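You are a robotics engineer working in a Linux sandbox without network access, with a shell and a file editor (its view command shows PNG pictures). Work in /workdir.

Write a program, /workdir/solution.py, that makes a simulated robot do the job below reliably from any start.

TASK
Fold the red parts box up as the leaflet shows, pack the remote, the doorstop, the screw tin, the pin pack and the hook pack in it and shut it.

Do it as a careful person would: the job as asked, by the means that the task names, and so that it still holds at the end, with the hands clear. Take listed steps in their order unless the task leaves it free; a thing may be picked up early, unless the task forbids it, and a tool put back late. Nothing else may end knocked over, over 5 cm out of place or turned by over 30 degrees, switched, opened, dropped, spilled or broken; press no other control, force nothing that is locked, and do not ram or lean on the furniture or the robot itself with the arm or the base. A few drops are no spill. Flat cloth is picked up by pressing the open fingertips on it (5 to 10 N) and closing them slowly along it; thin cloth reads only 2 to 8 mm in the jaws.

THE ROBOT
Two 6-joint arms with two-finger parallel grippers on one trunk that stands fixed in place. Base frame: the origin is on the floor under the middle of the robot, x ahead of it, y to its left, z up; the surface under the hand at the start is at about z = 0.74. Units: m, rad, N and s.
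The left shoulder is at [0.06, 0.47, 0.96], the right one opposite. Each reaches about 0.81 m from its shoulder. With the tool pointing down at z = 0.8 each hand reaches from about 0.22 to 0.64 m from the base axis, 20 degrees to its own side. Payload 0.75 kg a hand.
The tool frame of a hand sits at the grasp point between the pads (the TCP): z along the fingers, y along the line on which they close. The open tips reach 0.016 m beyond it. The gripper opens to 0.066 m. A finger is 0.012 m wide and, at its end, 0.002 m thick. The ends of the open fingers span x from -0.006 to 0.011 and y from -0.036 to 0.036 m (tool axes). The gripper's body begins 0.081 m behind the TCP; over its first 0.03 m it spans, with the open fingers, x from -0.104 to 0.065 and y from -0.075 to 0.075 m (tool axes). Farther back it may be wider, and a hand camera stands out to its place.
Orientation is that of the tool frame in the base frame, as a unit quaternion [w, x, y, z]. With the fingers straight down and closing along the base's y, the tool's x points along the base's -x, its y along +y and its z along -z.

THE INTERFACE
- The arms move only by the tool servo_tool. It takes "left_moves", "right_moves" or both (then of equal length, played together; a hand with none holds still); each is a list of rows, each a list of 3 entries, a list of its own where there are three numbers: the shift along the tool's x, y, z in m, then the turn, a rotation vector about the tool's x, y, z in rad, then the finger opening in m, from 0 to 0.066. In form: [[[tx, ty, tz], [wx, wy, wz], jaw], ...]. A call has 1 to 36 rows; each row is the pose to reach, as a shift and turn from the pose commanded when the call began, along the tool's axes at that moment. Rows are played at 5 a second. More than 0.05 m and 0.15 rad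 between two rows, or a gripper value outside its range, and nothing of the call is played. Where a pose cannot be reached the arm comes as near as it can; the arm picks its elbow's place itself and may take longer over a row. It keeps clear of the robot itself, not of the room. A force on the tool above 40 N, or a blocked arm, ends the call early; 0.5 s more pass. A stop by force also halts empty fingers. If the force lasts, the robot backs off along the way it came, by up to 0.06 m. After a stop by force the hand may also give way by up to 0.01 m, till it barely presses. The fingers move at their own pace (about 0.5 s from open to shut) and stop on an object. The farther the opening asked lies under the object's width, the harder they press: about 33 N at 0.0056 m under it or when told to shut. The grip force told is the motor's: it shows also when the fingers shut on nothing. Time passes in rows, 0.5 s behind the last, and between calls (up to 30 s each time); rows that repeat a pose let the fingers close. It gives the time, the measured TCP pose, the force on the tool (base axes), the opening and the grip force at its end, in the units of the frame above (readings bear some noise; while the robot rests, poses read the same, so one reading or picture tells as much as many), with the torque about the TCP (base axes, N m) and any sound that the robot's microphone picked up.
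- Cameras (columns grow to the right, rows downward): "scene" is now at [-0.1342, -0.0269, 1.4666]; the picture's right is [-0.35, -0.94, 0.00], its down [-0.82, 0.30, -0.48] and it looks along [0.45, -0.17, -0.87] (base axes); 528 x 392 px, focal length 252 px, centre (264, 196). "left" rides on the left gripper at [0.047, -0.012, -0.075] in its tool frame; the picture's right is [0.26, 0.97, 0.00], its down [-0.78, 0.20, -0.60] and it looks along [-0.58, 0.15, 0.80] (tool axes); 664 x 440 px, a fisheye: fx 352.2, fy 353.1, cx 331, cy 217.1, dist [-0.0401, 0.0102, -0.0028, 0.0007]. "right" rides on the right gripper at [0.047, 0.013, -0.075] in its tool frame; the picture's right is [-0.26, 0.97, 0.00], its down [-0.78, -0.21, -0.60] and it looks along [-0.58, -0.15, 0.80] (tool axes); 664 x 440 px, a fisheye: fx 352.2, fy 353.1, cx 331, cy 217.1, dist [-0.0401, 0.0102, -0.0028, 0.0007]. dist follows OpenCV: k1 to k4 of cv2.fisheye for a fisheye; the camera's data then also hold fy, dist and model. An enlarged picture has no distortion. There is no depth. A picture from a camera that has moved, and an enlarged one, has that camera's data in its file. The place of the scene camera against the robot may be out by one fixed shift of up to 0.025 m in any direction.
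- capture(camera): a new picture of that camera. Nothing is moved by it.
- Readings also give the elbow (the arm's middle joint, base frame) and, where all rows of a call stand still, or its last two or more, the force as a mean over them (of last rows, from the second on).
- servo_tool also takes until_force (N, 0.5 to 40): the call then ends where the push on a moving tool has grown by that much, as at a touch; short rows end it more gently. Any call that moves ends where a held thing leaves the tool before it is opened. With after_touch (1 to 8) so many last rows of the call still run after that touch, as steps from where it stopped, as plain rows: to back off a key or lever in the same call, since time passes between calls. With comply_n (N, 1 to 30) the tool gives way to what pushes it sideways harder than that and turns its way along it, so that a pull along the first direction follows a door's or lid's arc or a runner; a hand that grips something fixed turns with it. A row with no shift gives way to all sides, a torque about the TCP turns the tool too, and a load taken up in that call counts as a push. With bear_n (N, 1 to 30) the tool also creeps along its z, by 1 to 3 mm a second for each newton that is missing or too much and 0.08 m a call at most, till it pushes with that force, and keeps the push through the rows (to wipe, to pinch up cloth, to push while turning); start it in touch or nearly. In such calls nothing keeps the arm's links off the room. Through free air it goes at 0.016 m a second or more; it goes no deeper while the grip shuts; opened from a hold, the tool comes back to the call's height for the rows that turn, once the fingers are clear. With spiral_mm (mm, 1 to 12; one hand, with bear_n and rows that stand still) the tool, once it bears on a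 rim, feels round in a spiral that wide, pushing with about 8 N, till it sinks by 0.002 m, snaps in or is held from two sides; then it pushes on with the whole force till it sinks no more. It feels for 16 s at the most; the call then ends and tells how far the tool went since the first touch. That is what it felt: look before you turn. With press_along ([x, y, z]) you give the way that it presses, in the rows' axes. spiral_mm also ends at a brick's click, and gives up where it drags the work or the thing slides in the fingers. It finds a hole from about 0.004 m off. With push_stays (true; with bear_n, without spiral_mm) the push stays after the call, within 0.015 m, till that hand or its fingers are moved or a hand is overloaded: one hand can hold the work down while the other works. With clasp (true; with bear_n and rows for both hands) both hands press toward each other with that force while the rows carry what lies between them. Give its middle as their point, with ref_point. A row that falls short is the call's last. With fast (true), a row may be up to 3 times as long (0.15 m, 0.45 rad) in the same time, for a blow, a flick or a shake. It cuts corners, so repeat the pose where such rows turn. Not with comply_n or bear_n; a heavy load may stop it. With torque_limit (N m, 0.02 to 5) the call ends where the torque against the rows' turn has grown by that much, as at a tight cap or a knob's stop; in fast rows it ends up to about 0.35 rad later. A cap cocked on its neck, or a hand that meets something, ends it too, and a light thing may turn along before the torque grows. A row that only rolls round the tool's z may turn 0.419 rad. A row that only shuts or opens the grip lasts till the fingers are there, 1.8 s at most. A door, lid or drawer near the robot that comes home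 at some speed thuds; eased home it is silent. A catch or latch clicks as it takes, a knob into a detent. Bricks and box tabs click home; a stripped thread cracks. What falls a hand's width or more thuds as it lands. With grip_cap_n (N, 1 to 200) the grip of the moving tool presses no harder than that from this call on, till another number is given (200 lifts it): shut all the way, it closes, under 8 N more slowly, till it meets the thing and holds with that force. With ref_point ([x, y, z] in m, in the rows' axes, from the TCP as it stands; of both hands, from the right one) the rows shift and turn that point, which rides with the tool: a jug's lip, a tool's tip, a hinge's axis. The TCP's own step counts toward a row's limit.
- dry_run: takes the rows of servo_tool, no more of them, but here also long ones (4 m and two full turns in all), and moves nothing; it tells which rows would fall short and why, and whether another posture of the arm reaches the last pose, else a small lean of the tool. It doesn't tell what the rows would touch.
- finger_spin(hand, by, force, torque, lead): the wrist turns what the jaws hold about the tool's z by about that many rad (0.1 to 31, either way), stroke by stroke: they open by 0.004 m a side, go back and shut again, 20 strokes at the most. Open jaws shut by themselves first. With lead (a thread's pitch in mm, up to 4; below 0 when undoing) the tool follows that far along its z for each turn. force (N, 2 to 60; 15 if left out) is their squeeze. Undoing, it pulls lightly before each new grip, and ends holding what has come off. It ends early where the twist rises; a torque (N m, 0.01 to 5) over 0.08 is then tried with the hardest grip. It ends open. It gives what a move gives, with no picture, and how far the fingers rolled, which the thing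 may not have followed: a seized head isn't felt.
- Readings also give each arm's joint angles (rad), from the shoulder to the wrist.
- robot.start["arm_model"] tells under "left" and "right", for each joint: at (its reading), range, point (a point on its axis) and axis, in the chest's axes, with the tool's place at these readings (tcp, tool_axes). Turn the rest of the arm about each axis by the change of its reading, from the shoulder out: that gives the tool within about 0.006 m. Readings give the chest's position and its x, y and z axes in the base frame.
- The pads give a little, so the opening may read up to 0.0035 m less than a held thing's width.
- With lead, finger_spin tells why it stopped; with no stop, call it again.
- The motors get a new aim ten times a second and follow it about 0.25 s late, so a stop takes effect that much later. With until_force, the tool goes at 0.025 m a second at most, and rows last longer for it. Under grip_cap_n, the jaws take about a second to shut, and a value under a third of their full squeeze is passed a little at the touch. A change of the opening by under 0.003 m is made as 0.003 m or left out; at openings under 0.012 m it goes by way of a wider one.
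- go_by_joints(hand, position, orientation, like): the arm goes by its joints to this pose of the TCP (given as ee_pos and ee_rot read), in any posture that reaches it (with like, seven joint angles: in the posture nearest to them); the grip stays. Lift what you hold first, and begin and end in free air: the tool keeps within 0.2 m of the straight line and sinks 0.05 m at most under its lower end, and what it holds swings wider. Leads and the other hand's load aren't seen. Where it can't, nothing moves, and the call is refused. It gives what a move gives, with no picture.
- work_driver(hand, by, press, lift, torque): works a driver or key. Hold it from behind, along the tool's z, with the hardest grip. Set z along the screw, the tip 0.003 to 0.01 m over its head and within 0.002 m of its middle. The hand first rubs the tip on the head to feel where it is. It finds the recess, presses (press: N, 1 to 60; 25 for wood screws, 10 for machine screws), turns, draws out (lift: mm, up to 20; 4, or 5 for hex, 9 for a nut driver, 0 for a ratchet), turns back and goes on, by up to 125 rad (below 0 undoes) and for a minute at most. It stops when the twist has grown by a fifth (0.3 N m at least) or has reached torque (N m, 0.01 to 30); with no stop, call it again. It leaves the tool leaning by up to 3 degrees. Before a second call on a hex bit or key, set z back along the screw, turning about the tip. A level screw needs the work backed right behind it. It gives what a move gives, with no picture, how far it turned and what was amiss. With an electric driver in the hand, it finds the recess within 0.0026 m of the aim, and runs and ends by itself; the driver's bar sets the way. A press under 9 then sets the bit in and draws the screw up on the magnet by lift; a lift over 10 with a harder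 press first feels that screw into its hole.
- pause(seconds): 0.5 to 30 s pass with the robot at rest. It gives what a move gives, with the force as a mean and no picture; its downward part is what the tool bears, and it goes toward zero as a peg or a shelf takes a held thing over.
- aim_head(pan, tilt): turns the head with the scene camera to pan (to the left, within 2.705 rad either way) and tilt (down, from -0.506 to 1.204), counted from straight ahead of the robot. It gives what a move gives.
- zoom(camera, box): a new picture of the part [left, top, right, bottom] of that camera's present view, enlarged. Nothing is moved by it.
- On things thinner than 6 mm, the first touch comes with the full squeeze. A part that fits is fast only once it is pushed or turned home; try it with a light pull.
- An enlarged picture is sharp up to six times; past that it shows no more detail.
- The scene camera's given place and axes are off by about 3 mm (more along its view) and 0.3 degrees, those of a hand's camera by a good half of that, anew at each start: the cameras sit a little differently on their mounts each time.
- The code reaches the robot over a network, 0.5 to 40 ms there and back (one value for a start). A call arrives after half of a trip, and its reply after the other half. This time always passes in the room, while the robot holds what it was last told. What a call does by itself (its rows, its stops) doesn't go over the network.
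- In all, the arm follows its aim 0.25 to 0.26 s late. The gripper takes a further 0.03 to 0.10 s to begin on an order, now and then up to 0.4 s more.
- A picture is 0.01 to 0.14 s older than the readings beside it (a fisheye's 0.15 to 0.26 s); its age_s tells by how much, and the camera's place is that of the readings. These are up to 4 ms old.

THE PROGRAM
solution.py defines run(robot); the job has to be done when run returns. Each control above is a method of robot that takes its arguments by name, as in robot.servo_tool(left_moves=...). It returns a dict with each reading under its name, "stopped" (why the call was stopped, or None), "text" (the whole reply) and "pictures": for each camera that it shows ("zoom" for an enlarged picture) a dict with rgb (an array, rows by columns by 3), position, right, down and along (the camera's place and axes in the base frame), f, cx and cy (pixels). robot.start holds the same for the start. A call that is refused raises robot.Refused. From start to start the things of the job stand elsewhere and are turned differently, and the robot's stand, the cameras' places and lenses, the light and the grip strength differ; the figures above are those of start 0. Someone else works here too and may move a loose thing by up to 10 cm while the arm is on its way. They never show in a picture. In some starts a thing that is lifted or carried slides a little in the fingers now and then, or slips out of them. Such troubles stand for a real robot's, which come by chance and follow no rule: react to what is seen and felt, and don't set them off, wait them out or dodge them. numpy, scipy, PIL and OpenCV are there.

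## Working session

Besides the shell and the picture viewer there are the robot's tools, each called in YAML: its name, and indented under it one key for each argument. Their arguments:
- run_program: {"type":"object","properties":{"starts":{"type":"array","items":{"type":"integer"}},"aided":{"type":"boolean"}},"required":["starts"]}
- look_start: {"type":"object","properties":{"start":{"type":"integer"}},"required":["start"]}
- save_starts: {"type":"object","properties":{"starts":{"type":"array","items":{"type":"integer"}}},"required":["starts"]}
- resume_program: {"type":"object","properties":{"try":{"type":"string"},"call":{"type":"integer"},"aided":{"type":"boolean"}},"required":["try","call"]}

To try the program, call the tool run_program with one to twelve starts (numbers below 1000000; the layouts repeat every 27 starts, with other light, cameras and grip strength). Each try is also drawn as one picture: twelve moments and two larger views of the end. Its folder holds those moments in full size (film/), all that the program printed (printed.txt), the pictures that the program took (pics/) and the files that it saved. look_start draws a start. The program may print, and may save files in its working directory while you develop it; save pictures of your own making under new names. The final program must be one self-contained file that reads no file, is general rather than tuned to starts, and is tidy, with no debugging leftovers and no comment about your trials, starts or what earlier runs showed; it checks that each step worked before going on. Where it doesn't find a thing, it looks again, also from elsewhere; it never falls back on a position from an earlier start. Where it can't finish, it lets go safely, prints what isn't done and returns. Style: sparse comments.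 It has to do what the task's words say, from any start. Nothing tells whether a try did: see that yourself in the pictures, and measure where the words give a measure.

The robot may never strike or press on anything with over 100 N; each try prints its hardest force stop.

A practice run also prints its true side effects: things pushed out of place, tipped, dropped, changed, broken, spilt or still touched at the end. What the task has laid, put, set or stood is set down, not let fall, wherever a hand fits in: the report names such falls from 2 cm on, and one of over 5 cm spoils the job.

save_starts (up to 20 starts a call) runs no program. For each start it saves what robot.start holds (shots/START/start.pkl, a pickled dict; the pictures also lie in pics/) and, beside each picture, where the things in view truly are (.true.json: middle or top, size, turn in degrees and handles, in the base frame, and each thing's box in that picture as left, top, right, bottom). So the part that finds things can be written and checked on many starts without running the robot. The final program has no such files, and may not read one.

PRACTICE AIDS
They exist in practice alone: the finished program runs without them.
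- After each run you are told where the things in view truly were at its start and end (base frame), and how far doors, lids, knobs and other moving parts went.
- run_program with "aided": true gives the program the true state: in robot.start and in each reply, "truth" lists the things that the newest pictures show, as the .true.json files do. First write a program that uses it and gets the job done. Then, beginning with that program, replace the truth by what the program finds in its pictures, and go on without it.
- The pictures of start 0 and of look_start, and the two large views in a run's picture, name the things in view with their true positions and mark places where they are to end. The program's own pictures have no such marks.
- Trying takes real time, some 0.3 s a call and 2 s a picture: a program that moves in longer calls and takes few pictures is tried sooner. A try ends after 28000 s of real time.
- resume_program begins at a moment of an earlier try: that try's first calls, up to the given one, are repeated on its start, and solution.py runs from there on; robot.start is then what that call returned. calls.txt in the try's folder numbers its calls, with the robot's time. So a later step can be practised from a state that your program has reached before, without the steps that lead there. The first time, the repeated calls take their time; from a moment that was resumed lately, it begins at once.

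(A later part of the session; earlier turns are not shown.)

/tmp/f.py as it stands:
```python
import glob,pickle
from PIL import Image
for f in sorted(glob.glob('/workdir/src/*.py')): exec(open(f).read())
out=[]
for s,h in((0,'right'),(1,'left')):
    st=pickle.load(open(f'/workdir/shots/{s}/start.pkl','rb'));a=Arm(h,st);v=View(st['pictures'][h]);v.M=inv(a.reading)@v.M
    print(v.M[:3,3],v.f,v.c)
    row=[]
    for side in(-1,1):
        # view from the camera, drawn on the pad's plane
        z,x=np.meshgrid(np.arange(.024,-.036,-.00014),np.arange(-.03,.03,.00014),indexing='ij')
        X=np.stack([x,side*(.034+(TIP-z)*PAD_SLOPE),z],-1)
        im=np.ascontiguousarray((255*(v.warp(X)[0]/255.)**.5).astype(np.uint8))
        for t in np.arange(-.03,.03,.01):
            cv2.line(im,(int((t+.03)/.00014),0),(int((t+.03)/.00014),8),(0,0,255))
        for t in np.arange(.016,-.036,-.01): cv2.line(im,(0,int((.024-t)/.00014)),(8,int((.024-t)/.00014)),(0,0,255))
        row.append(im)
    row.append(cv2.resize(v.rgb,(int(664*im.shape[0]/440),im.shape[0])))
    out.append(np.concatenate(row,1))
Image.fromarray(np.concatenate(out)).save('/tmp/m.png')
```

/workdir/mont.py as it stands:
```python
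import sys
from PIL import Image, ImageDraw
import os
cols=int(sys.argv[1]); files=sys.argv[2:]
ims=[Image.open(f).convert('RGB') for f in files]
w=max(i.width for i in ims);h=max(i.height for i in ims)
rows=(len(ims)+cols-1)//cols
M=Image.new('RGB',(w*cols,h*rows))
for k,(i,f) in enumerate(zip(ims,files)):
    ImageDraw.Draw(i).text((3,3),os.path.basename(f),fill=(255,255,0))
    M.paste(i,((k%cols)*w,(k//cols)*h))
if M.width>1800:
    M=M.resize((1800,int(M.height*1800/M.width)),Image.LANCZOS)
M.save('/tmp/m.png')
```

```bash
cd /workdir && cat src/50_fold.py src/70_lid.py
```

```text
WIDE = OPEN + GAP
HOVER = 0.12
PRESS, FIRM = 21, 26
# Angle to which a crease is folded, and where it then comes to rest.
FOLDED, RESTS = [12, 30, 60, 75, 135, 150, 180], [0, 10, 25, 35, 76, 87, 110]
LENGTH = {'near': WALL, 'far': WALL, 'inner': INNER_END - INNER, 'near wing': WING_END - WING, 'far wing': WING_END - WING,
          'flap': FLAP_END - FLAP}


class Section:
    """A panel's cross-section in its crease's frame, as its fold's angle changes."""

    def __init__(self, box, name):
        rim = [(RIM - FRONT, 0), (INNER - RIM, box.angle['top']), (0.003, box.angle['top'] + box.angle['inner'])]
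        self.links = rim if name == 'front' else [(LENGTH[name], 0)]

    def least_lean(self, angle, inset):
        """The lean at which the inner finger clears the inner wall, which rides on the front wall."""
        if len(self.links) == 1:
            return 0
        a = angle + self.links[-1][1]
        y, z = self(angle)[1] + (INNER_END - INNER) * np.array([cosd(a), sind(a)])
        return np.degrees(np.arctan2(0.006 - y - inset, z)) - 5

    def __call__(self, angle):
        """Its outer face, and the corner that a finger's pad takes hold of."""
        p, outer = np.zeros(2), []
        for length, more in self.links:
            a = angle + more
            way, off = np.array([cosd(a), sind(a)]), CARD / 2 * np.array([sind(a), -cosd(a)])
            outer += [p + off + way * t for t in np.linspace(0, length, int(length / 0.0005))]
            p = p + way * length
        return np.array(outer), outer[-1] if len(self.links) > 1 else p - off


def tip_height(lean):
    return CARD / 2 + 0.002 * max(sind(lean), 0)


def in_hand(points, inset, lean):
    """Across and up the fingers, from the tip that stands on the parent panel."""
    p = points - [-inset, tip_height(lean)]
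    return p @ [cosd(lean), sind(lean)], p @ [-sind(lean), cosd(lean)]


def gap_for(section, angle, inset, lean):
    outer, end = section(angle)
    across, up = in_hand(np.r_[outer, [end]], inset, lean)
    return np.max((across - up * PAD_SLOPE)[up > min(0, up.max() - 1e-4)])


def rolling_way(section, rest, inset, tilt, most=36):
    """(angle, lean, gap) while the panel's edge sticks to the outer finger and the hand rolls."""
    angles = np.arange(rest, 110, 0.5)
    ends = np.array([section(a)[1] for a in angles])
    bite = in_hand(ends[0], inset, tilt)[1]
    way = [(angles[abs(in_hand(ends, inset, lean)[1] - bite).argmin()], lean) for lean in np.linspace(tilt, most, 14)]
    return [(angle, lean, gap_for(section, angle, inset, lean)) for angle, lean in way]


def sliding_way(section, rest, inset, target, most=40):
    """(angle, lean, gap) while the closing outer finger pushes the panel over."""
    radius, lean, way = min(0.8 * inset, 0.03), 0, []
    for angle in np.linspace(rest, target, int(abs(target - rest) / 5) + 2):
        if way and angle > 55:
            lean = min(np.degrees(np.arctan2(radius * sind(angle), inset + radius * cosd(angle))), lean + 4.5, most)
        lean = max(lean, section.least_lean(angle, inset)) if way else 0
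        across, up = in_hand(section(angle)[1], inset, lean)
        if way and across + up * PAD_SLOPE < 0.002:
            break
        way.append((angle, lean, gap_for(section, angle, inset, lean)))
    return way


def stand(C, inset, lean, gap, rise, flip, side=0):
    """The hand with one fingertip at inset inside the crease C."""
    R = turn(EX, lean) @ turn(EY, side) @ axes(-EZ, flip * EY)
    return C @ pose([0, -inset, tip_height(lean) + rise] - R @ [0.003, -flip * gap / 2, TIP], R)


def tips_at(p, R):
    return pose(p - R @ [0.003, 0, TIP], R)


def lifted(M, height):
    return pose([0, 0, height]) @ M


def pushing(M, point, force):
    return np.r_[force, np.cross(point - M[:3, 3], force)]


def easiest(arm, options):
    """Of (choice, way of poses) pairs, the choice that the arm follows best, with its first joints."""
    ease, q, choice = max(((*arm.posture(way)[::-1], choice) for choice, way in options), key=lambda o: o[0])
    if ease < 0:
        raise Failed('a place is out of reach')
    return choice, q


def withdraw(rig, arm, jaw=OPEN):
    """Open where the hand stands and leave along the fingers."""
    here = arm.goal
    rig.move(arm, [(here, jaw)] * 3, grip_cap_n=200)
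    out = here @ pose([0, 0, -0.06])
    rig.move(arm, [out, lifted(out, max(TABLE + HOVER + TIP - out[2, 3], 0))], step=0.02)


def pry(rig, arm, box, name, target, hold=0, tilt=-2.5, along=0, hand_over=None):
    """One fingertip stands inside the crease while the other finger takes the panel's edge up and over."""
    section, rest, press = Section(box, name), box.angle[name], PRESS
    reach, height = section(rest)[0].max(0)
    slack, clear = (0.001, 0.055) if name == 'front' else (0.0055, 0.008)
    inset = min(WIDE - slack - reach, 0.05)
    C, tilt = box.crease(name) @ pose([along, 0, 0]), tilt if rest < 4 else -1
    flip, q = easiest(arm, [(flip, [stand(C, inset, 0, WIDE, HOVER, flip), stand(C, inset, -5, WIDE, 0, flip),
                                    stand(C, inset, 40, 0.04, 0, flip)]) for flip in (1, -1)])

    def pressing(lean, gap, under=0., force=None):
        M = stand(C, inset, lean, min(gap, WIDE), 0, flip)
        return M, gap - GAP - under, pushing(M, apply(C, [0, -inset, 0]), -(force or press) * EZ - 2 * C[:3, 1])

    def roll(way, under, force=None, **options):
        rig.move(arm, [pressing(lean, gap, under, force) for _, lean, gap in way], step=0.008, **options)

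    outside = inset - (0.0055 - slack) * 1.5
    rig.travel(arm, stand(C, outside, 0, WIDE, HOVER, flip), q)
    rig.move(arm, [(stand(C, outside, tilt, WIDE, rise, flip), OPEN) for rise in (height + clear, 0.008)], step=0.02,
             grip_cap_n=200)
    rig.settle(arm)
    try:
        rig.move(arm, [stand(C, inset, tilt, WIDE, 0.004, flip), pressing(tilt, WIDE, 0, 18)], step=0.004)
        S(rig, arm, C, 'touch', flip)
        for _ in range(6):
            if rest > (33 if name == "front" else 45):
                break
            gap, press = gap_for(section, rest, inset, tilt), PRESS
            rig.move(arm, [pressing(tilt, gap, gap - gap_for(section, 55, inset, tilt))] * 5, grip_cap_n=12 if rest < 10 else 9)
            S(rig, arm, C, f'pinch {tilt:.1f} {rest:.0f} {gap - GAP:.4f}', flip)
            if arm.width + GAP < gap_for(section, 42, inset, tilt) and rest > 15:
                rest = 50
                break
            press += np.clip(FIRM - arm.force[2], 0, 14) * (rest < 10)
            if rest < 4:
                more = np.clip(arm.width + GAP - gap, 0.001 - inset, 0.006)
                C, inset = C @ pose([0, more, 0]), inset + more
            way = rolling_way(section, rest, inset, tilt)
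            roll(way[:1] * 2 + way, 0.008)
            S(rig, arm, C, 'want %.0f/%.0f/%.4f' % (*way[-1][:2], way[-1][2] - GAP), flip)
            slipped = arm.squeeze < 2
            roll([(0, lean, gap + 0.005) for _, lean, gap in way[:1:-3]] + [(0, -1, WIDE)], 0, 15, twist=0.12)
            if slipped and rest < 12:
                raise Stopped('the edge slipped')
            rest, tilt = min(np.interp(way[-1][0], FOLDED, RESTS), 30), -1
        else:
            raise Stopped('the edge sticks')
        way = sliding_way(section, rest, inset, target)
        roll(way + way[-1:], 0.001, PRESS, grip_cap_n=12)
        if hold:
            rig.read(rig.robot.pause(seconds=hold))
        S(rig, arm, C, 'want %.0f/%.0f/%.4f' % (*way[-1][:2], way[-1][2] - GAP), flip)
        if hand_over:
            hand_over()
            rig.move(arm, [(stand(C, inset, way[-1][1], WIDE, 0.002, flip), OPEN)] * 2
                     + [stand(C, 0.061, 0, WIDE, rise, flip) for rise in (0.004, 0.072)], grip_cap_n=200)
            return flip
        back = [(0, lean, gap + 0.005) for angle, lean, gap in way[::-2] if angle > way[-1][0] / 2]
        roll(way[-1:] + back + [(0, 5, back[-1][2] + 0.005)], 0, 9, twist=0.12, grip_cap_n=200)
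        rig.move(arm, [stand(C, inset, 0, arm.jaw + GAP, rise, flip) for rise in (0.004, HOVER)], step=0.025)
    except Stopped:
        withdraw(rig, arm)
    S(rig, arm, C, 'left', flip)


def wall_grip(box, name, along, flip, bite=0.025):
    """The hand on a standing wall, from above."""
    C, angle = box.crease(name), box.angle[name]
    up = C[:3, :3] @ [0, cosd(angle), sind(angle)]
    return tips_at(apply(C, [along, -0.0034 * (name == 'front'), 0]) + up * (WALL - bite), axes(-up, flip * C[:3, 1]))


def shift_box(rig, arm, box, name, B):
    """Slide the box to B by a standing wall."""
    ways = [[lifted(M, HOVER), M, B @ inv(box.B) @ M] for M in (wall_grip(box, name, 0, flip) for flip in (1, -1))]
    (above, start, end), q = easiest(arm, [(way, way) for way in ways])
    rig.travel(arm, above, q)
    rig.move(arm, [(start @ pose([0, 0, -0.04]), 0.03), start], grip_cap_n=200)
    rig.move(arm, [(start, 0)] * 5, grip_cap_n=18)
    rig.move(arm, [lifted(start, 0.002), lifted(end, 0.002), end], step=0.008, twist=0.04)
    withdraw(rig, arm, 0.03)
    box.B = B


def hold_down(rig, arm, p):
    """Press the shut fingertips on a flat part of the card."""
    for tilt in (15, 25, 33, 40):
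        ways = [[tips_at(p + EZ * rise, leaning(arm, p, tilt, spin)) for rise in (0.1, -0.02, 0)] for spin in (90, -90)]
        (q, ease), way = max(((arm.posture(way), way) for way in ways), key=lambda o: o[0][1] > 0.03)
        if ease > 0.03:
            break
    rig.travel(arm, way[0], q)
    rig.move(arm, [(lifted(way[2], 0.01), 0.003), (way[2], 0.003, pushing(way[2], p, -13 * EZ))], grip_cap_n=200)


def lift_off(rig, arm, height=0.1):
    rig.move(arm, [arm.goal, lifted(arm.goal, height)], step=0.025)


def ear_grip(box, name, angle, flip, bite=0.015, radius=0.035):
    """The hand on an ear from above, holding its wall about upright."""
    wall, held = PANELS[name][0], Box(box.B)
    held.angle[wall] = np.interp(angle, [0, 60], [90, 85])
    C, up = held.crease(name), held.frames()[wall][:3, :3] @ PANELS[wall][2]
    way, normal = C[:3, :3] @ [0, cosd(angle), sind(angle)], C[:3, :3] @ [0, -sind(angle), cosd(angle)]
    return tips_at(C[:3, 3] + up * (0.0247 - bite) + way * radius, axes(-up, flip * normal))


def fold_ear(rig, arm, box, name, target):
    """Take a standing ear from above and turn it about its crease."""
    rest = box.angle[name]
    angles = np.linspace(rest, target, int((target - rest) / 6) + 2)
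    ways = [[ear_grip(box, name, a, flip) for a in angles] for flip in (1, -1)]
    way, q = easiest(arm, [(way, [lifted(way[0], HOVER)] + way[::5] + way[-1:]) for way in ways])
    rig.travel(arm, lifted(way[0], 0.08), q)
    rig.move(arm, [(way[0] @ pose([0, 0, -0.03]), 0.05), way[0]], grip_cap_n=200)
    rig.move(arm, [(way[0], 0)] * 5, grip_cap_n=20)
    print('   grip', arm.width, arm.force, tstr(rig.reply), 'D405', inv(box.B)[:3, :3] @ -way[0][:3, 0])
    back = [M for M, a in zip(way, angles) if a > np.interp(target, FOLDED, RESTS)][::-1]
    rig.move(arm, way + way[-1:] * 20 + back, twist=0.12)
    withdraw(rig, arm, 0.025)


def straddle(C, y, z, gap, flip, lean=0, side=0):
    """The hand across the crease C, its inner fingertip at (y, z) in the crease's frame."""
    return stand(C, -y, lean, gap, z - tip_height(lean), flip, side)


def roll_front(rig, box):
    """The left hand keeps the raised front wall up by its inner wall while the right one regrips to roll that in."""
    left, right = rig.arms
    C = box.crease('front')
    near, far = C @ pose([-0.075, 0, 0]), C @ pose([0.05, 0, 0])
    ways = [[straddle(near, -0.022, z, 0.042, flip, -42, -15) for z in (0.15, 0.075, 0.044)] for flip in (1, -1)]
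    (above, over, down), q = easiest(left, [(way, way) for way in ways])
    print('left D405', inv(box.B)[:3, :3] @ -above[:3, 0], [left.posture(w)[1] for w in ways])
    away = pose(C[:3, :3] @ [-0.03, 0.08, 0.02]) @ above
    rig.travel(left, away, q)

    def hand_over():
        rig.move(left, [(pose(C[:3, :3] @ [0, 0.03, 0.03]) @ over, 0.04), over], grip_cap_n=200)
        rig.settle(left)
        show(rig, left, 'over', C);print(tstr(rig.reply))
        rig.move(left, [down], step=0.005)
        show(rig, left, 'down', C);print(tstr(rig.reply));look(rig, box.B, (0, .09, .05), .14)
    flip = pry(rig, right, box, 'front', 87, 0, along=0.05, hand_over=hand_over)
    show(rig, left, 'alone', C);print(tstr(rig.reply));look(rig, box.B, (0, .09, .05), .14)
    save(rig, 'held', B=box.B, flip=flip, away=away)
    return flip, away


def rolled(angle, lean, a=0.042):
    """Where the inner fingertip is and how far the jaws are open when the inner wall points this way."""
    top = np.interp(angle, [233, 257, 270], [0, 45, 65])
    hinge = np.array([-0.0069 * sind(top), RIM - FRONT + 0.0069 * cosd(top)])
    tip = hinge + a * np.array([cosd(angle), sind(angle)]) + CARD / 2 * np.array([sind(angle), -cosd(angle)])
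    across, up = turn(EZ, -lean)[:2, :2] @ ([CARD / 2, RIM - FRONT + 0.0069 * (top < 20)] - tip)
    return *tip, max(across - up * PAD_SLOPE, 0.008)


def stand_back(rig, arm, dy=-0.2):
    """Make room for the other hand."""
    p = np.array([0.36, rig.arms.index(arm) * -1.0 + 0.5, 1.0]) * [1, 0.9, 1]
    M = pose(p, arm.goal[:3, :3])
    rig.travel(arm, M, arm.solve(M, arm.q)[0])


def hold_box(rig, box):
    """The left hand takes the near wall and keeps the box down."""
    arm, M = rig.left, wall_grip(box, 'near', 0.045, 1, 0.022)
    p, across = apply(M, [0.003, 0, TIP]), box.B[:3, 0]
    for tilt in (15, 22, 29, 36, 43):
        grips = [tips_at(p, turn(across, -tilt) @ M[:3, :3] @ turn(EZ, spin)) for spin in (0, 180)]
        grip = min(grips, key=lambda G: G[:3, 0] @ box.B[:3, 1])
        q, ease = arm.posture([lifted(grip, 0.07), lifted(grip, -0.015)])
        if ease > 0.03:
            break
    print('hold tilt', tilt, ease)
    rig.travel(arm, lifted(grip, 0.07), q)
    rig.move(arm, [(lifted(grip, 0.035), 0.025), grip], grip_cap_n=200)
    rig.move(arm, [(grip, 0)] * 4 + [(grip, 0, pushing(grip, p, -8 * EZ))] * 2, grip_cap_n=25)


def swung(box, back, lid=0):
    other = Box(box.B)
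    other.angle = {**box.angle, 'back': back, 'lid': lid}
    return other


def raise_lid(rig, box):
    """Carry the lid up by its far wing, which may turn between the pads."""
    arm, ways = rig.right, []
    angles = np.linspace(box.angle['back'], 90, 16)
    for flip in (1, -1):
        way = []
        for a in angles:
            wing = swung(box, a).frames()['far wing']
            p = apply(wing, [WING + 0.024, -0.24, CARD / 2])
            way.append(tips_at(p, turn(box.B[:3, 0], -0.55 * a) @ axes(-EZ, flip * box.B[:3, 0])))
        ways.append((way, [lifted(way[0], 0.08)] + way[::3]))
        print(arm.posture(ways[-1][1]), -way[0][:3, 0])
    way, q = easiest(arm, ways)
    rig.travel(arm, lifted(way[0], 0.08), q)
    rig.move(arm, [(lifted(way[0], 0.03), 0.03), way[0]], grip_cap_n=200)
    rig.move(arm, [(way[0], 0)] * 5, grip_cap_n=15)
    for k in range(0, 16, 4):
        rig.move(arm, way[k:k + 4])
        show(rig, arm, 'lift');print(tstr(rig.reply))
    rig.read(rig.robot.pause(seconds=5))
    rig.move(arm, [M for M, a in zip(way, angles) if a > 50][::-1])
    withdraw(rig, arm, 0.03)


def lid_push(box, back, lid, flip, depth=0.):
    """The open fingertips on the lid's outside, near the flap."""
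    p = apply(swung(box, back, lid).frames()['lid'], [0, -FLAP + 0.016, depth])
    lean = np.interp(back + lid, [90, 170], [40, 0])
    return tips_at(p, turn(box.B[:3, 0], lean) @ axes(-EZ, flip * box.B[:3, 0]))


def shut_lid(rig, box):
    arm, rest = rig.right, box.angle['back']
    steps = [(a, 0) for a in np.linspace(rest, 90, 8)] + [(90, a) for a in np.linspace(6, 90, 15)]
    ways = [[lid_push(box, *s, flip, -0.003) for s in steps] for flip in (1, -1)]
    for w in ways: print(arm.posture(w[::3]), -w[0][:3, 0])
    way, q = easiest(arm, [(way, way[::3]) for way in ways])
    start = pose(box.B[:3, :3] @ [0, -0.04, 0]) @ way[0]
    rig.travel(arm, lifted(start, 0.08), q)
    rig.move(arm, [(start, 0.05), way[0]], grip_cap_n=200)
    for k in range(0, len(way), 2):
        rig.move(arm, way[k:k + 2], step=0.01)
        show(rig, arm, str(steps[min(k + 1, len(way) - 1)]));look(rig, box.B, (0, -.04, .06), .16)
        if k == 12:
            withdraw(rig, rig.left, 0.03)
            park(rig, rig.left)
    p = apply(way[-1], [0.003, 0, TIP])
    for f in (8, 16, 24):
        rig.move(arm, [(way[-1], 0.05, pushing(way[-1], p, -f * EZ))] * 4)
        show(rig, arm, str(f));look(rig, box.B, (0, -.04, .06), .16)
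    lift_off(rig, arm)
```

```bash
cd /workdir && cat dev/dbg.py go.sh last.sh; for f in 19 20 21 22 23; do echo "#### e$f"; cat dev/e$f.py; done
```

```text
import pickle, json, os
np.set_printoptions(precision=4, suppress=True, linewidth=200)
def show(rig,arm,tag='',B=None):
    M=arm.where();G=arm.goal;p=apply(M,EZ*TIP);g=apply(G,EZ*TIP)
    if B is not None: p=apply(inv(B),p);g=apply(inv(B),g)
    s=[k+': '+str(v) for k,v in rig.reply.items() if 'sound' in k or 'heard' in k]
    print(f"{tag:8s} t={rig.clock:.0f} {arm.name[0]} tip",np.round(p*1000,1),'off',np.round((p-g)*1000,1),'rot',np.round(np.degrees(logrot(M[:3,:3]@G[:3,:3].T)),1),'F',arm.force,'w',arm.width,arm.squeeze,*s)
def truth(r,B=None):
    o=[]
    for t in r.get('truth',[]):
        if t['name']=='red parts box': o.append(f"box {t['centre']} yaw {t['yaw']} tilt {t['tilt']}")
        elif 'now' in t and 'red parts' in t['name']: o.append(f"{t['name'][14:]}={t['now']:.0f}") if abs(t['now'])>.4 else 0
    print('   TRUTH','; '.join(o))
class Counting:
    def __init__(s,robot,n=0): s._r=robot;s.n=n;s.start=robot.start;s.Refused=robot.Refused
    def __getattr__(s,k):
        if k.startswith('_'): raise AttributeError(k)
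        f=getattr(s._r,k)
        def g(**kw):
            s.n+=1;r=f(**kw)
            if k in('servo_tool','go_by_joints'):
                h=kw.get('hand') or ('left' if 'left_moves' in kw else 'right');w,x,y,z=r[h+'_ee_rot'];Rm=Rotation.from_quat([x,y,z,w]).as_matrix()
                open('trace.txt','a').write(f"{s.n} t={r['clock']:.0f} {k[:5]} {h[0]} n={len(kw.get(h+'_moves',[]))} p={np.round(np.array(r[h+'_ee_pos'])*1000)} z={np.round(Rm[:,2],2)} w={r[h+'_grip_width']} {r[h+'_finger_force']} F={r[h+'_ft_force']} | {tstr(r)}\n")
            if r.get('stopped'): print('STOP',s.n,k,r['stopped'])
            for l in r.get('text','').split('\n'):
                if k in('servo_tool','go_by_joints','pause') and not l.startswith(('clock','left_','right_','chest','head pan','right joints allow','left joints allow','stops so far','stopped in')): print('NOTE',s.n,l,[x for x in r if not x.startswith(('clock','left','right','chest','head','text','truth','pictures','stopped'))])
            return r
        return g
def _enc(o):
    if isinstance(o,Arm): return ('ARM',dict(o.__dict__))
    return o
def save(rig,name,**extra):
    d={k:v for k,v in rig.__dict__.items() if k not in('robot','left','right','arms','wide','last')}
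    w=dict(rig.wide.__dict__);w.pop('arm',None)
    pickle.dump((rig.robot.n,d,[dict(a.__dict__) for a in rig.arms],w,rig.robot.start,extra),open(f'ck_{name}.pkl','wb'))
    print('CHECKPOINT',name,'call',rig.robot.n)
def load(robot,path):
    n,d,arms,w,start,extra=pickle.load(open(path,'rb'))
    robot=Counting(robot,n);robot.start=start
    rig=Rig.__new__(Rig);rig.__dict__.update(d);rig.robot=robot;rig.arms=[]
    for a in arms:
        A=Arm.__new__(Arm);A.push=NO_PUSH;A.__dict__.update(a);rig.arms.append(A)
    rig.left,rig.right=rig.arms
    rig.wide=View.__new__(View);rig.wide.__dict__.update(w)
    return rig,extra
def look(rig,B,c=(0,0,0),r=0.13):
    z=rig.zoom(apply(B,np.array(c)+np.array([[r,r,0],[-r,-r,0],[r,-r,0],[-r,r,0]])));truth(rig.last);return z
def setup(robot):
    robot=Counting(robot);rig=Rig(robot);B=survey(rig);del rig.sightings
    print('scene shift',np.round(rig.scene_shift[:3,3],4),np.degrees(logrot(rig.scene_shift[:3,:3])))
    return rig,B
def tipat(p,R,y=0): return pose(np.asarray(p)-R@[0.0025,y,TIP],R)
def peek(rig,arm,side=-1,half=60):
    """zoom of the hand camera on a fingertip"""
    v=rig.hand_view(arm) if not hasattr(arm,'tipuv') else None
    if v is not None: arm.mount0=v.mount;arm.tipuv=(v.f,v.c,v.k)
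    V=View.__new__(View);V.f,V.c,V.k=arm.tipuv;V.M=arm.mount0
    uv=V.project(np.array([.0025,side*(arm.width/2+.0015),TIP]))
    r=rig.robot.zoom(camera=arm.name,box=[int(uv[0]-half*1.5),int(uv[1]-half),int(uv[0]+half*1.5),int(uv[1]+half)]);truth(r)
TN={'right side':'near','left side':'far','front wall':'front','wall top':'top','inner wall':'inner','back wall':'back','lid':'lid','lid flap':'flap','right lid wing':'near wing','left lid wing':'far wing'}
for a,b in(('right','near'),('left','far')):
    for e_ in('front','back'): TN[f'{a} {e_} ear']=f'{b} {e_} ear'
def angs(r): return {TN[t['name'][14:]]:t['now'] for t in r.get('truth',[]) if 'now' in t and t['name'][14:] in TN}
QUIET=[]
def tstr(r):
    b=[f"{t['centre']} {t['yaw']-180 if t['yaw']>0 else t['yaw']+180:.0f}/{t['tilt']}" for t in r.get('truth',[]) if t['name']=='red parts box']
    return ' '.join(b)+' '+' '.join(f"{''.join(w[0] for w in k.split()) if ' ' in k else k}={v:.0f}" for k,v in sorted(angs(r).items()) if abs(v)>.5 and k not in QUIET)
def S(rig,arm,C,tag,flip=1):
    p=apply(inv(C)@arm.where(),[.0025,-flip*(arm.width+GAP)/2,TIP]);d=np.degrees(logrot(arm.where()[:3,:3]@arm.goal[:3,:3].T))@C[:3,:3]
    print(f"{tag:22s} anchor",np.round(p*1000,1),'rot',np.round(d,1),'Fz',arm.force[2],'w',arm.width,arm.squeeze,'|',tstr(rig.reply))
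def true_box(rig,box,lid=False):
    look_at=apply(box.B,[[.16,.2,0],[-.16,-.37,0],[.16,-.37,0],[-.16,.2,0]])
    if lid: rig.zoom(apply(box.B,[[.14,-.2,0],[-.14,-.37,0],[.14,-.37,0],[-.14,-.2,0]]));box.angle.update(angs(rig.last))
    rig.zoom(look_at);r=rig.last;box.angle.update(angs(r))
    P=[];Q=[]
    for t in r['truth']:
        n=TN.get(t['name'][14:])
        if t['name']=='red parts box': P.append([0,0]);Q.append(t['centre'][:2]);yaw=np.radians(t['yaw']-180)
        elif n in('near','far','front','back'): P.append(PANELS[n][1][:2]);Q.append(t['pivot'][:2])
    P,Q=np.array(P),np.array(Q)
    if len(P)>2:
        a,b=P-P.mean(0),Q-Q.mean(0);yaw=np.arctan2((a[:,0]*b[:,1]-a[:,1]*b[:,0]).sum(),(a*b).sum())
    c=Q.mean(0)-rotvec([0,0,yaw])[:2,:2]@P.mean(0)
    T=flat_pose(*c,yaw)
    if not hasattr(rig,'true_off'): rig.true_off=box.B@inv(T)
    box.B=rig.true_off@T;return box
def astr(box): return f"{np.round(box.B[:2,3],3)} {np.degrees(yaw_of(box.B)):.1f} "+' '.join(f"{k}={v:.0f}" for k,v in box.angle.items() if abs(v)>.5 and k not in QUIET)
#!/bin/bash
cd /workdir; cat src/*.py dev/dbg.py dev/$1.py > solution.py; python3 -m py_compile solution.py
#!/bin/bash
# last.sh cols n : print log of last run and montage of its last n pictures
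cd /workdir; d=$(ls -td runs/* | head -1); echo $d; [ -n "$3" ] && tail -n $3 $d/printed.txt
python3 mont.py $1 $(ls $d/pics/*.png | sort -V | tail -n $2)
#### e19
def raise_wall(rig,box,name,final,enough,hold=4,first=115):
    for k in range(6):
        b=box.angle[name]
        if b>=enough: break
        pry(rig,rig.right,box,name,final if b>45 else first,hold*(b>45),tilt=(-2.5,-2,-3)[k%3])
        true_box(rig,box);print(tstr(rig.last))
def run(robot):
    rig,x=load(robot,'/workdir/runs/041_start4/ck_walls.pkl');L,R=rig.arms;box=Box(x['B']);true_box(rig,box)
    hold_down(rig,L,apply(box.B,[-.07,.185,CARD]));show(rig,L,'hold',box.B)
    for name,t in(('near back ear',160),('far back ear',160),('far front ear',150),('near front ear',150)):
        if name=='near front ear':
            park(rig,R);lift_off(rig,L);hold_down(rig,L,apply(box.B,[.07,.185,CARD]));show(rig,L,'hold',box.B)
        fold_ear(rig,R,box,name,t)
        true_box(rig,box);print(tstr(rig.last));show(rig,L,'hold',box.B)
    lift_off(rig,L);park(rig,L)
    save(rig,'ears',B=box.B)
    QUIET.extend(['near back ear','far back ear'])
    raise_wall(rig,box,'inner',170,84,first=125)
    save(rig,'inner',B=box.B)
    for k in range(4):
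        if box.angle['front']>33: break
        pry(rig,R,box,'front',80,2)
        true_box(rig,box);print(tstr(rig.last))
    save(rig,'front',B=box.B)
    look(rig,box.B,(0,.05,0),.16)
#### e20
def run(robot):
    rig,x=load(robot,'/workdir/runs/042_start4/ck_front.pkl');L,R=rig.arms;box=Box(x['B']);true_box(rig,box)
    QUIET.extend(['near back ear','far back ear'])
    flip,away=roll_front(rig,box)
    true_box(rig,box)
    C=box.crease('front')@pose([0.05,0,0])
    y,z,gap=rolled(212,0)
    print(y,z,gap)
    rig.move(R,[straddle(C,y-0.002,0.072,WIDE,flip),straddle(C,y-0.002,0.052,WIDE,flip)],step=0.01)
    rig.move(R,[(straddle(C,y-0.002,0.048,gap+.004,flip),gap+.002),(straddle(C,y,z,gap,flip),gap-GAP)],step=0.004)
    S(rig,R,C,'taken',flip);look(rig,box.B,(0,.09,.05),.12)
    rig.move(L,[(L.goal,0.05),L.goal@pose([0,0,-0.08]),away],step=0.02)
    S(rig,R,C,'alone',flip);look(rig,box.B,(0,.09,.05),.12)
    save(rig,'taken',B=box.B,flip=flip)
    for a in (220,230,240,250,260,270):
        y,z,gap=rolled(a,0)
        rig.move(R,[(straddle(C,y,z,gap,flip),gap-GAP)]*2,step=0.004)
        S(rig,R,C,f'{a} {y:.4f} {z:.4f} {gap:.4f}',flip)
    look(rig,box.B,(0,.09,.05),.12)
    rig.move(R,[(R.goal,0)]*4)
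    S(rig,R,C,'pinch',flip)
    look(rig,box.B,(0,.09,.05),.12)
    save(rig,'pinched',B=box.B,flip=flip)
#### e21
def run(robot):
    rig,x=load(robot,'/workdir/runs/044_start4/ck_pinched.pkl');L,R=rig.arms;box=Box(x['B']);true_box(rig,box);flip=x['flip']
    QUIET.extend(['near back ear','far back ear'])
    rig.move(L,[pose([0,.1,.03])@L.goal])
    M=R.where();M2=pose([-0.005,0.115,0])@M
    rig.move(R,[lifted(M,.002),lifted(M2,.002),M2],step=.008)
    rig.move(R,[(M2,0,pushing(M2,M2[:3,3],-12*EZ))]*4,grip_cap_n=8)
    box.B=pose([-0.005,0.115,0])@box.B;true_box(rig,box)
    C=box.crease('front')@pose([0.05,0,0]);C0=box.crease('front')
    S(rig,R,C,f'light',flip)
    save(rig,'moved',B=box.B,flip=flip)
    p=apply(C0,[-0.065,-0.004,0.058])
    for tilt in (10,14,18,22):
        Rm=C0[:3,:3]@turn(EX,-tilt)@turn(EY,-12)@axes(-EZ,EX)
        ways=[[tips_at(p+EZ*rise,Rm@turn(EZ,s)) for rise in (0.04,-0.03,0)] for s in (0,180)]
        way=max(ways,key=lambda w:-w[0][1,0])
        print(tilt,L.posture(way)[1])
        if L.posture(way)[1]>0.03: break
    rig.travel(L,way[0],L.posture(way)[0])
    rig.move(L,[(lifted(way[2],.006),0.003)]*3,grip_cap_n=200);rig.settle(L);show(rig,L,'over',C0)
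    try:
      for f in (5,12,20,26,31,36):
        rig.move(L,[(way[2],0.003,pushing(way[2],p,-f*EZ))]*8);show(rig,L,f'{f}',C0);print(tstr(rig.reply))
    except Stopped: pass
    look(rig,box.B,(0,.09,.05),.12)
    rig.move(R,[(R.goal,0.03)]*4,grip_cap_n=200);S(rig,R,C,f'open',flip)
    rig.move(R,[(R.goal,0.066)]*4,grip_cap_n=200);S(rig,R,C,f'open',flip)
    look(rig,box.B,(0,.09,.05),.12)
#### e22
def raise_wall(rig,box,name,final,enough,hold=4,first=115):
    for k in range(6):
        b=box.angle[name]
        if b>=enough: break
        pry(rig,rig.right,box,name,final if b>45 else first,hold*(b>45),tilt=(-2.5,-2,-3)[k%3])
        true_box(rig,box,True);print(astr(box))
def run(robot):
    rig,x=load(robot,'/workdir/runs/047_start4/ck_moved.pkl');L,R=rig.arms;box=Box(x['B']);true_box(rig,box);flip=x['flip']
    QUIET.extend(['near back ear','far back ear','near front ear','far front ear','near','far'])
    C=box.crease('front')@pose([0.05,0,0]);C0=box.crease('front')
    p=apply(C0,[-0.065,-0.006,0.058])
    Rm=C0[:3,:3]@turn(EX,-10)@turn(EY,-12)@axes(-EZ,EX)
    way=max([[tips_at(p+EZ*rise,Rm@turn(EZ,s)) for rise in (0.04,-0.03,0)] for s in (0,180)],key=lambda w:-w[0][1,0])
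    rig.travel(L,way[0],L.posture(way)[0])
    rig.move(L,[(lifted(way[2],.006),0.003)]*3,grip_cap_n=200);rig.settle(L)
    rig.move(L,[(way[2],0.003,pushing(way[2],p,-20*EZ))]*3);show(rig,L,'20',C0);print(tstr(rig.reply))
    M=R.goal
    rig.move(R,[lifted(M,-.014)],step=.002);S(rig,R,C,'slid',flip)
    if not rig.reply.get('heard'):
        rig.move(L,[(way[2],0.003,pushing(way[2],p,-27*EZ))]*3);show(rig,L,'27',C0);print(tstr(rig.reply))
    lift_off(rig,L);park(rig,L);withdraw(rig,R,0.03)
    true_box(rig,box,True);print(astr(box))
    save(rig,'locked',B=box.B)
    QUIET.extend(['front','top','inner'])
    raise_wall(rig,box,'flap',175,97)
    save(rig,'flap',B=box.B)
    raise_wall(rig,box,'far wing',155,88)
    save(rig,'farwing',B=box.B)
    raise_wall(rig,box,'near wing',155,88)
    save(rig,'wings',B=box.B)
    look(rig,box.B,(0,-.1,0),.26)
#### e23
def raise_wall(rig,box,name,final,enough,hold=4,first=115):
    for k in range(6):
        b=box.angle[name]
        if b>=enough: break
        pry(rig,rig.right,box,name,final if b>45 else first,hold*(b>45),tilt=(-2.5,-2,-3)[k%3])
        true_box(rig,box,True);print(astr(box))
def run(robot):
    rig,x=load(robot,'/workdir/runs/048_start4/ck_farwing.pkl');L,R=rig.arms;box=Box(x['B']);true_box(rig,box,True)
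    box.angle.update(front=90,top=80,inner=100,near=89,far=89)
    QUIET.extend(['near back ear','far back ear','near front ear','far front ear','near','far','front','top','inner'])
    shift_box(rig,R,box,'front',flat_pose(.40,-.177,np.radians(6)));true_box(rig,box,True);print(astr(box))
    raise_wall(rig,box,'near wing',150,88)
    shift_box(rig,R,box,'front',flat_pose(.39,-.177,np.radians(0)));true_box(rig,box,True);print(astr(box))
    save(rig,'wings',B=box.B,angle=box.angle)
    park(rig,R)
    hold_box(rig,box);show(rig,L,'hold',box.B);look(rig,box.B,(0,-.1,0),.26)
    raise_lid(rig,box);true_box(rig,box,True);print(astr(box))
    save(rig,'raised',B=box.B,angle=box.angle)
    shut_lid(rig,box);park(rig,R)
    look(rig,box.B,(0,0,0.03),.15);rig.robot.pause(seconds=10);look(rig,box.B,(0,0,0.03),.15)
```

View /workdir/start0/pics/000_scene.png

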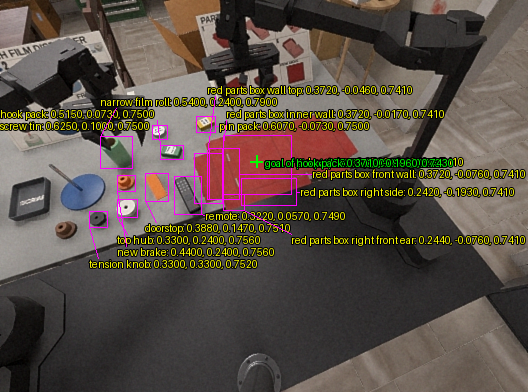

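```bash
cd /workdir && cut -c1-260 runs/042_start4/printed.txt | sed -n 1,200p | grep -n "" | sed -n 14,60p; echo; cut -c1-240 runs/044_start4/printed.txt | head -50
```

```text
14:hold     t=414 l tip [ 71.1 192.9   3.9] off [0.7 2.8 0.9] rot [0.6 0.3 0.1] F [-4.4  7.  21. ] w 0.0025 0.0
15:CHECKPOINT ears call 231
16:touch                  anchor [  2.5 -10.4   2.7] rot [ 0.2 -0.1  0.2] Fz 24.7 w 0.0647 0.0 | [0.399, -0.257, 0.742] 0/0 far=80 ffe=86 front=-1 near=84 nfe=85
17:pinch -2.5 0 0.0605    anchor [ 2.3 -7.6  2.7] rot [ 0.7 -0.4  0.2] Fz 15.6 w 0.0566 12.5 | [0.399, -0.256, 0.742] 0/0 far=80 ffe=86 near=84 nfe=85 top=1
18:want 45/36/0.0532      anchor [ 0.9 -5.7  2.7] rot [-0.1 -0.6 -0.1] Fz 22.8 w 0.0535 10.4 | [0.398, -0.259, 0.742] 0/0 far=80 ffe=86 inner=30 near=84 nfe=85 top=11
19:pinch -1.0 18 0.0531   anchor [ 1.  -8.1  2.5] rot [ 0.3 -0.2 -0. ] Fz 17.6 w 0.0543 7.2 | [0.397, -0.262, 0.742] 0/0 far=80 ffe=86 inner=10 near=84 nfe=85
20:want 60/36/0.0483      anchor [ 0.7 -9.5  2.9] rot [ 0.1 -0.4 -0. ] Fz 15.5 w 0.0524 7.0 | [0.398, -0.263, 0.742] 0/0 far=80 ffe=86 inner=39 near=84 nfe=85 top=10
21:pinch -1.0 25 0.0500   anchor [  2.1 -10.3   2.7] rot [ 0.1 -0.2  0.2] Fz 17.1 w 0.0524 7.4 | [0.397, -0.264, 0.742] 0/0 far=80 ffe=86 inner=15 near=84 nfe=85
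22:want 69/36/0.0443      anchor [  1.9 -11.7   2.9] rot [ 0.  -0.5 -0.1] Fz 16.4 w 0.0501 7.7 | [0.397, -0.265, 0.742] 0/0 far=80 ffe=86 inner=47 near=84 nfe=85 top=8
23:pinch -1.0 30 0.0478   anchor [  2.6 -11.7   2.4] rot [ 0.1 -0.2 -0. ] Fz 18.0 w 0.0504 7.3 | [0.397, -0.266, 0.742] 0/0 far=80 ffe=86 inner=20 near=84 nfe=85
24:want 74/36/0.0413      anchor [  2.7 -12.4   2.7] rot [-0.1 -0.4 -0.5] Fz 18.3 w 0.0476 7.3 | [0.397, -0.266, 0.742] 0/0 far=80 ffe=86 inner=53 near=84 nfe=85 top=7
25:pinch -1.0 30 0.0478   anchor [  4.7 -13.1   2.6] rot [-0.1 -0.2 -0.1] Fz 18.6 w 0.049 6.9 | [0.396, -0.267, 0.742] 0/0 far=80 ffe=86 inner=24 near=84 nfe=85
26:want 74/36/0.0413      anchor [  4.7 -13.7   2.6] rot [-0.1 -0.5 -0.7] Fz 18.1 w 0.0456 7.6 | [0.396, -0.267, 0.742] 0/0 far=80 ffe=86 inner=59 near=84 nfe=85 top=6
27:pinch -1.0 30 0.0478   anchor [  4.8 -14.5   2.6] rot [-0.4 -0.1 -0.4] Fz 20.2 w 0.0459 6.7 | [0.396, -0.269, 0.742] 0/0 far=80 ffe=86 inner=30 near=84 nfe=85
28:want 74/36/0.0413      anchor [  5.  -15.4   2.2] rot [-0.7  0.  -0.7] Fz 20.0 w 0.0328 0.0 | [0.396, -0.269, 0.742] 0/0 far=80 ffe=86 inner=79 near=84 nfe=85 top=7
29:left                   anchor [  1.4  -7.6 117.8] rot [-0.3 -0.1 -0. ] Fz -5.7 w 0.0661 0.0 | [0.395, -0.267, 0.742] 0/0 far=80 ffe=86 inner=39 near=84 nfe=85
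30:[0.395, -0.267, 0.742] 0/0 far=80 ffe=86 inner=39 near=84 nfe=85
31:touch                  anchor [ -0.3 -24.8   1.8] rot [-0.3  0.5 -0.7] Fz 25.4 w 0.0661 0.2 | [0.395, -0.267, 0.742] 0/0 far=80 ffe=86 inner=39 near=84 nfe=85
32:pinch -1.0 39 0.0570   anchor [ -0.7 -24.4   1.8] rot [-0.4  0.5 -0.7] Fz 19.7 w 0.0501 3.3 | [0.395, -0.267, 0.742] 0/0 far=80 ffe=86 inner=50 near=84 nfe=85 top=3
33:want 125/40/0.0158     anchor [  0.4 -23.6   2.2] rot [-0.5  0.4 -0.6] Fz 25.3 w 0.0134 0.6 | [0.395, -0.267, 0.742] 0/0 far=80 ffe=86 inner=135 near=84 nfe=85 top=8
34:left                   anchor [  0.1 -24.3 119.8] rot [-0.4  0.4 -0.3] Fz -5.2 w 0.056 0.0 | [0.395, -0.268, 0.742] 0/0 far=80 ffe=86 inner=69 near=84 nfe=85 top=1
35:[0.395, -0.268, 0.742] 0/0 far=80 ffe=86 inner=69 near=84 nfe=85 top=1
36:touch                  anchor [ -1.9 -43.7   2.3] rot [-0.2  0.4 -0. ] Fz 27.2 w 0.0661 0.0 | [0.395, -0.268, 0.742] 0/0 far=80 ffe=86 inner=69 near=84 nfe=85 top=1
37:want 160/35/0.0140     anchor [ -1.2 -43.4   3.6] rot [-0.2  0.3 -0.3] Fz 19.7 w 0.0115 21.9 | [0.395, -0.268, 0.742] 0/0 far=80 ffe=86 inner=155 near=84 nfe=85 top=11
38:left                   anchor [ -1.4 -42.9 118.9] rot [-0.5  0.2  0.2] Fz -7.2 w 0.0647 0.1 | [0.396, -0.269, 0.742] 0/0 far=80 ffe=86 inner=90 near=84 nfe=85 top=2
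39:[0.396, -0.269, 0.742] 0/0 far=80 ffe=86 inner=90 near=84 nfe=85 top=2
40:CHECKPOINT inner call 280
41:touch                  anchor [ 0.3 -7.1  1.6] rot [-0.1  0.3  0.1] Fz 25.5 w 0.0644 0.1 | [0.396, -0.272, 0.742] 0/0 far=80 ffe=86 inner=90 near=84 nfe=85 top=1
42:pinch -2.5 0 0.0648    anchor [ 0.2 -6.8  1.7] rot [-0.1  0.1  0.1] Fz 25.8 w 0.0636 12.0 | [0.396, -0.272, 0.742] 0/0 far=80 ffe=86 inner=90 near=84 nfe=85 top=1
43:want 42/36/0.0609      anchor [-0.9 -4.6  2.5] rot [-0.8 -0.1  0.3] Fz 21.8 w 0.0574 9.3 | [0.396, -0.275, 0.741] 1/0 far=80 ffe=86 front=36 inner=100 near=84 nfe=85 top=4
44:pinch -1.0 16 0.0595   anchor [-0.8 -5.   1.5] rot [-0.3  0.3 -0.3] Fz 18.8 w 0.0566 7.9 | [0.396, -0.276, 0.742] 1/0 far=80 ffe=86 front=11 inner=91 near=84 nfe=85 top=1
45:want 56/36/0.0559      anchor [-0.4 -6.4  1.8] rot [-0.2  0.2 -0.3] Fz 27.1 w 0.056 7.6 | [0.396, -0.276, 0.741] 1/0 far=80 ffe=86 front=48 inner=91 near=84 nfe=85 top=2
46:pinch -1.0 23 0.0560   anchor [-0.3 -5.8  1.7] rot [ 0.  -0.  -0.5] Fz 18.8 w 0.0546 6.9 | [0.396, -0.276, 0.742] 1/0 far=80 ffe=86 front=18 inner=91 near=84 nfe=85 top=2
47:want 64/36/0.0519      anchor [ 0.  -6.8  2. ] rot [-0.1  0.3 -0.4] Fz 27.4 w 0.0532 6.8 | [0.396, -0.276, 0.742] 1/0 far=80 ffe=86 front=56 inner=91 near=84 nfe=85 top=2
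48:pinch -1.0 27 0.0536   anchor [ 1.1 -6.3  1.5] rot [-0.  -0.  -0.1] Fz 20.0 w 0.0484 5.5 | [0.396, -0.276, 0.742] 1/0 far=80 ffe=86 front=30 inner=91 near=84 nfe=85 top=1
49:want 68/36/0.0493      anchor [ 1.3 -7.5  2.1] rot [-0.8 -0.3 -0.1] Fz 23.7 w 0.0414 2.5 | [0.396, -0.276, 0.742] 1/0 far=80 ffe=86 front=76 inner=91 near=83 nfe=87 top=1
50:pinch -1.0 30 0.0520   anchor [ 1.7 -8.6  1.6] rot [-0.7  0.2 -0.4] Fz 21.4 w 0.0406 3.1 | [0.396, -0.277, 0.742] 1/0 far=80 ffe=86 front=44 inner=91 near=83 nfe=85 top=1
51:want 80/30/0.0360      anchor [ 1.5 -9.   2. ] rot [-0.5 -0.4  0.2] Fz 14.1 w 0.0342 0.1 | [0.396, -0.277, 0.741] 1/0 far=80 ffe=87 front=80 inner=91 near=83 nfe=88 top=1
52:left                   anchor [ -0.9  -4.1 119.3] rot [-0.2  0.1  0.1] Fz -6.6 w 0.0465 0.2 | [0.396, -0.278, 0.742] 1/0 far=80 ffe=86 front=43 inner=91 near=83 nfe=85 top=1
53:[0.396, -0.278, 0.742] 1/0 far=80 ffe=86 front=43 inner=91 near=83 nfe=85 top=1
54:CHECKPOINT front call 301
55:   TRUTH box [0.396, -0.278, 0.742] yaw -179.0 tilt 0; inner wall=91; wall top=1; front wall=43; left front ear=86; right front ear=85; left side=80; right side=83; left back ear=89; right back ear=90

left D405 [-0.9659 -0.1732 -0.1923] [np.float64(0.16448009887000503), np.float64(0.16551746658293376)]
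touch                  anchor [  0.8 -24.7   1.6] rot [-0.5  0.1 -0. ] Fz 26.7 w 0.0658 0.0 | [0.396, -0.278, 0.741] 1/0 far=80 ffe=86 front=43 inner=91 near=83 nfe=85 top=1
want 87/32/0.0472      anchor [  0.9 -25.2   1.9] rot [-0.6 -0.4  0.2] Fz 19.3 w 0.047 0.1 | [0.396, -0.278, 0.741] 1/0 far=80 ffe=91 front=91 inner=91 near=82 nfe=91 top=1
over     t=604 l tip [-78.1  -5.9  57.1] off [-0.2  1.  -3.3] rot [ 0.1 -0.1  0. ] F [ 2.2 -8.4 -1.2] w 0.04 0.1
[0.396, -0.278, 0.741] 1/0 far=80 ffe=92 front=91 inner=91 near=82 nfe=93 top=1
down     t=606 l tip [-77.  -11.9  41.5] off [ 0.9 -5.  12.2] rot [-1.2 -0.3  0.2] F [-3.9 13.   9.4] w 0.0406 1.4
[0.396, -0.278, 0.741] 1/0 far=80 ffe=92 front=91 inner=98 near=82 nfe=93 top=3
   TRUTH box [0.396, -0.278, 0.741] yaw -179.0 tilt 0; right front ear=93; left front ear=92; front wall=91; inner wall=98; wall top=3; left side=80; right side=82; left back ear=89; right back ear=90
alone    t=610 l tip [-77.1 -11.5  37.8] off [ 0.8 -4.6  8.4] rot [-1.1 -0.3  0.2] F [-2.8  8.3  6.7] w 0.0406 1.6
[0.395, -0.278, 0.741] 0/0 far=81 ffe=90 front=90 inner=108 near=82 nfe=90 top=3
   TRUTH box [0.395, -0.278, 0.741] yaw -180.0 tilt 0; right front ear=90; left front ear=90; inner wall=108; wall top=3; front wall=90; right side=82; left side=81; left back ear=89; right back ear=90
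CHECKPOINT held call 316
-0.0364128989349197 0.039015463046440046 0.03589231784479534
taken                  anchor [  0.6 -33.4  43.1] rot [ 0.3 -0.6  0.3] Fz 11.3 w 0.0353 5.9 | [0.395, -0.277, 0.741] 1/0 far=82 ffe=90 front=90 inner=113 near=82 nfe=90 top=6
   TRUTH box [0.395, -0.277, 0.741] yaw -179.0 tilt 0; right front ear=90; left front ear=90; inner wall=113; wall top=6; front wall=90; right side=82; left side=82; left back ear=89; right back ear=90
alone                  anchor [  0.6 -32.7  41.8] rot [ 0.4 -0.6 -0. ] Fz 7.5 w 0.0344 4.0 | [0.393, -0.276, 0.741] -1/0 far=83 ffe=90 front=90 inner=116 near=83 nfe=90 top=6
   TRUTH box [0.393, -0.276, 0.741] yaw 179.0 tilt 0; left front ear=90; inner wall=116; wall top=6; front wall=90; left side=83; right front ear=90; left back ear=89; right side=83
CHECKPOINT taken call 322
220 -0.0331 0.0342 0.0321 anchor [  0.4 -31.3  38.7] rot [ 0.2 -0.6 -0. ] Fz 10.9 w 0.0328 6.9 | [0.393, -0.276, 0.741] -1/0 far=83 ffe=90 front=90 inner=118 near=83 nfe=90 top=8
230 -0.0281 0.0288 0.0266 anchor [  3.1 -25.1  37.5] rot [ 0.4 -1.  -0.3] Fz 13.9 w 0.0277 14.1 | [0.395, -0.275, 0.741] -1/0 far=84 ffe=90 front=90 inner=121 near=84 nfe=90 top=12
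240 -0.0239 0.0242 0.0219 anchor [  4.8 -21.2  35.8] rot [ 0.6 -1.3 -0.3] Fz 17.6 w 0.0244 13.9 | [0.397, -0.274, 0.741] -1/0 far=85 ffe=90 front=90 inner=122 near=85 nfe=90 top=18
250 -0.0194 0.0200 0.0177 anchor [  5.7 -16.   31.4] rot [ 0.6 -1.1 -0.2] Fz 16.6 w 0.0196 12.1 | [0.398, -0.274, 0.741] -1/0 far=86 ffe=90 front=90 inner=125 near=86 nfe=90 top=29
260 -0.0140 0.0165 0.0120 anchor [  5.7 -11.1  28.7] rot [ 0.7 -1.1 -0.2] Fz 17.1 w 0.0146 15.1 | [0.398, -0.274, 0.741] -1/0 far=87 ffe=90 front=90 inner=124 near=87 nfe=90 top=40
270 -0.0078 0.0140 0.0080 anchor [ 6.7 -5.6 24.4] rot [ 0.8 -1.2 -0.3] Fz 13.5 w 0.0092 11.4 | [0.398, -0.274, 0.742] -1/0 far=88 ffe=90 front=90 inner=122 near=88 nfe=90 top=56
   TRUTH box [0.398, -0.274, 0.742] yaw 179.0 tilt 0; left front ear=90; inner wall=122; front wall=90; wall top=56; left side=88; right front ear=90; left back ear=89; right side=88
pinch                  anchor [ 6.5 -4.5 23.9] rot [ 0.8 -1.2 -0.4] Fz 13.1 w 0.0081 24.9 | [0.398, -0.274, 0.742] -1/0 far=88 ffe=90 front=90 inner=121 near=88 nfe=90 top=58
   TRUTH box [0.398, -0.274, 0.742] yaw 179.0 tilt 0; left front ear=90; inner wall=121; front wall=90; wall top=58; left side=88; right front ear=90; left back ear=89; right side=88
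CHECKPOINT pinched call 331
```

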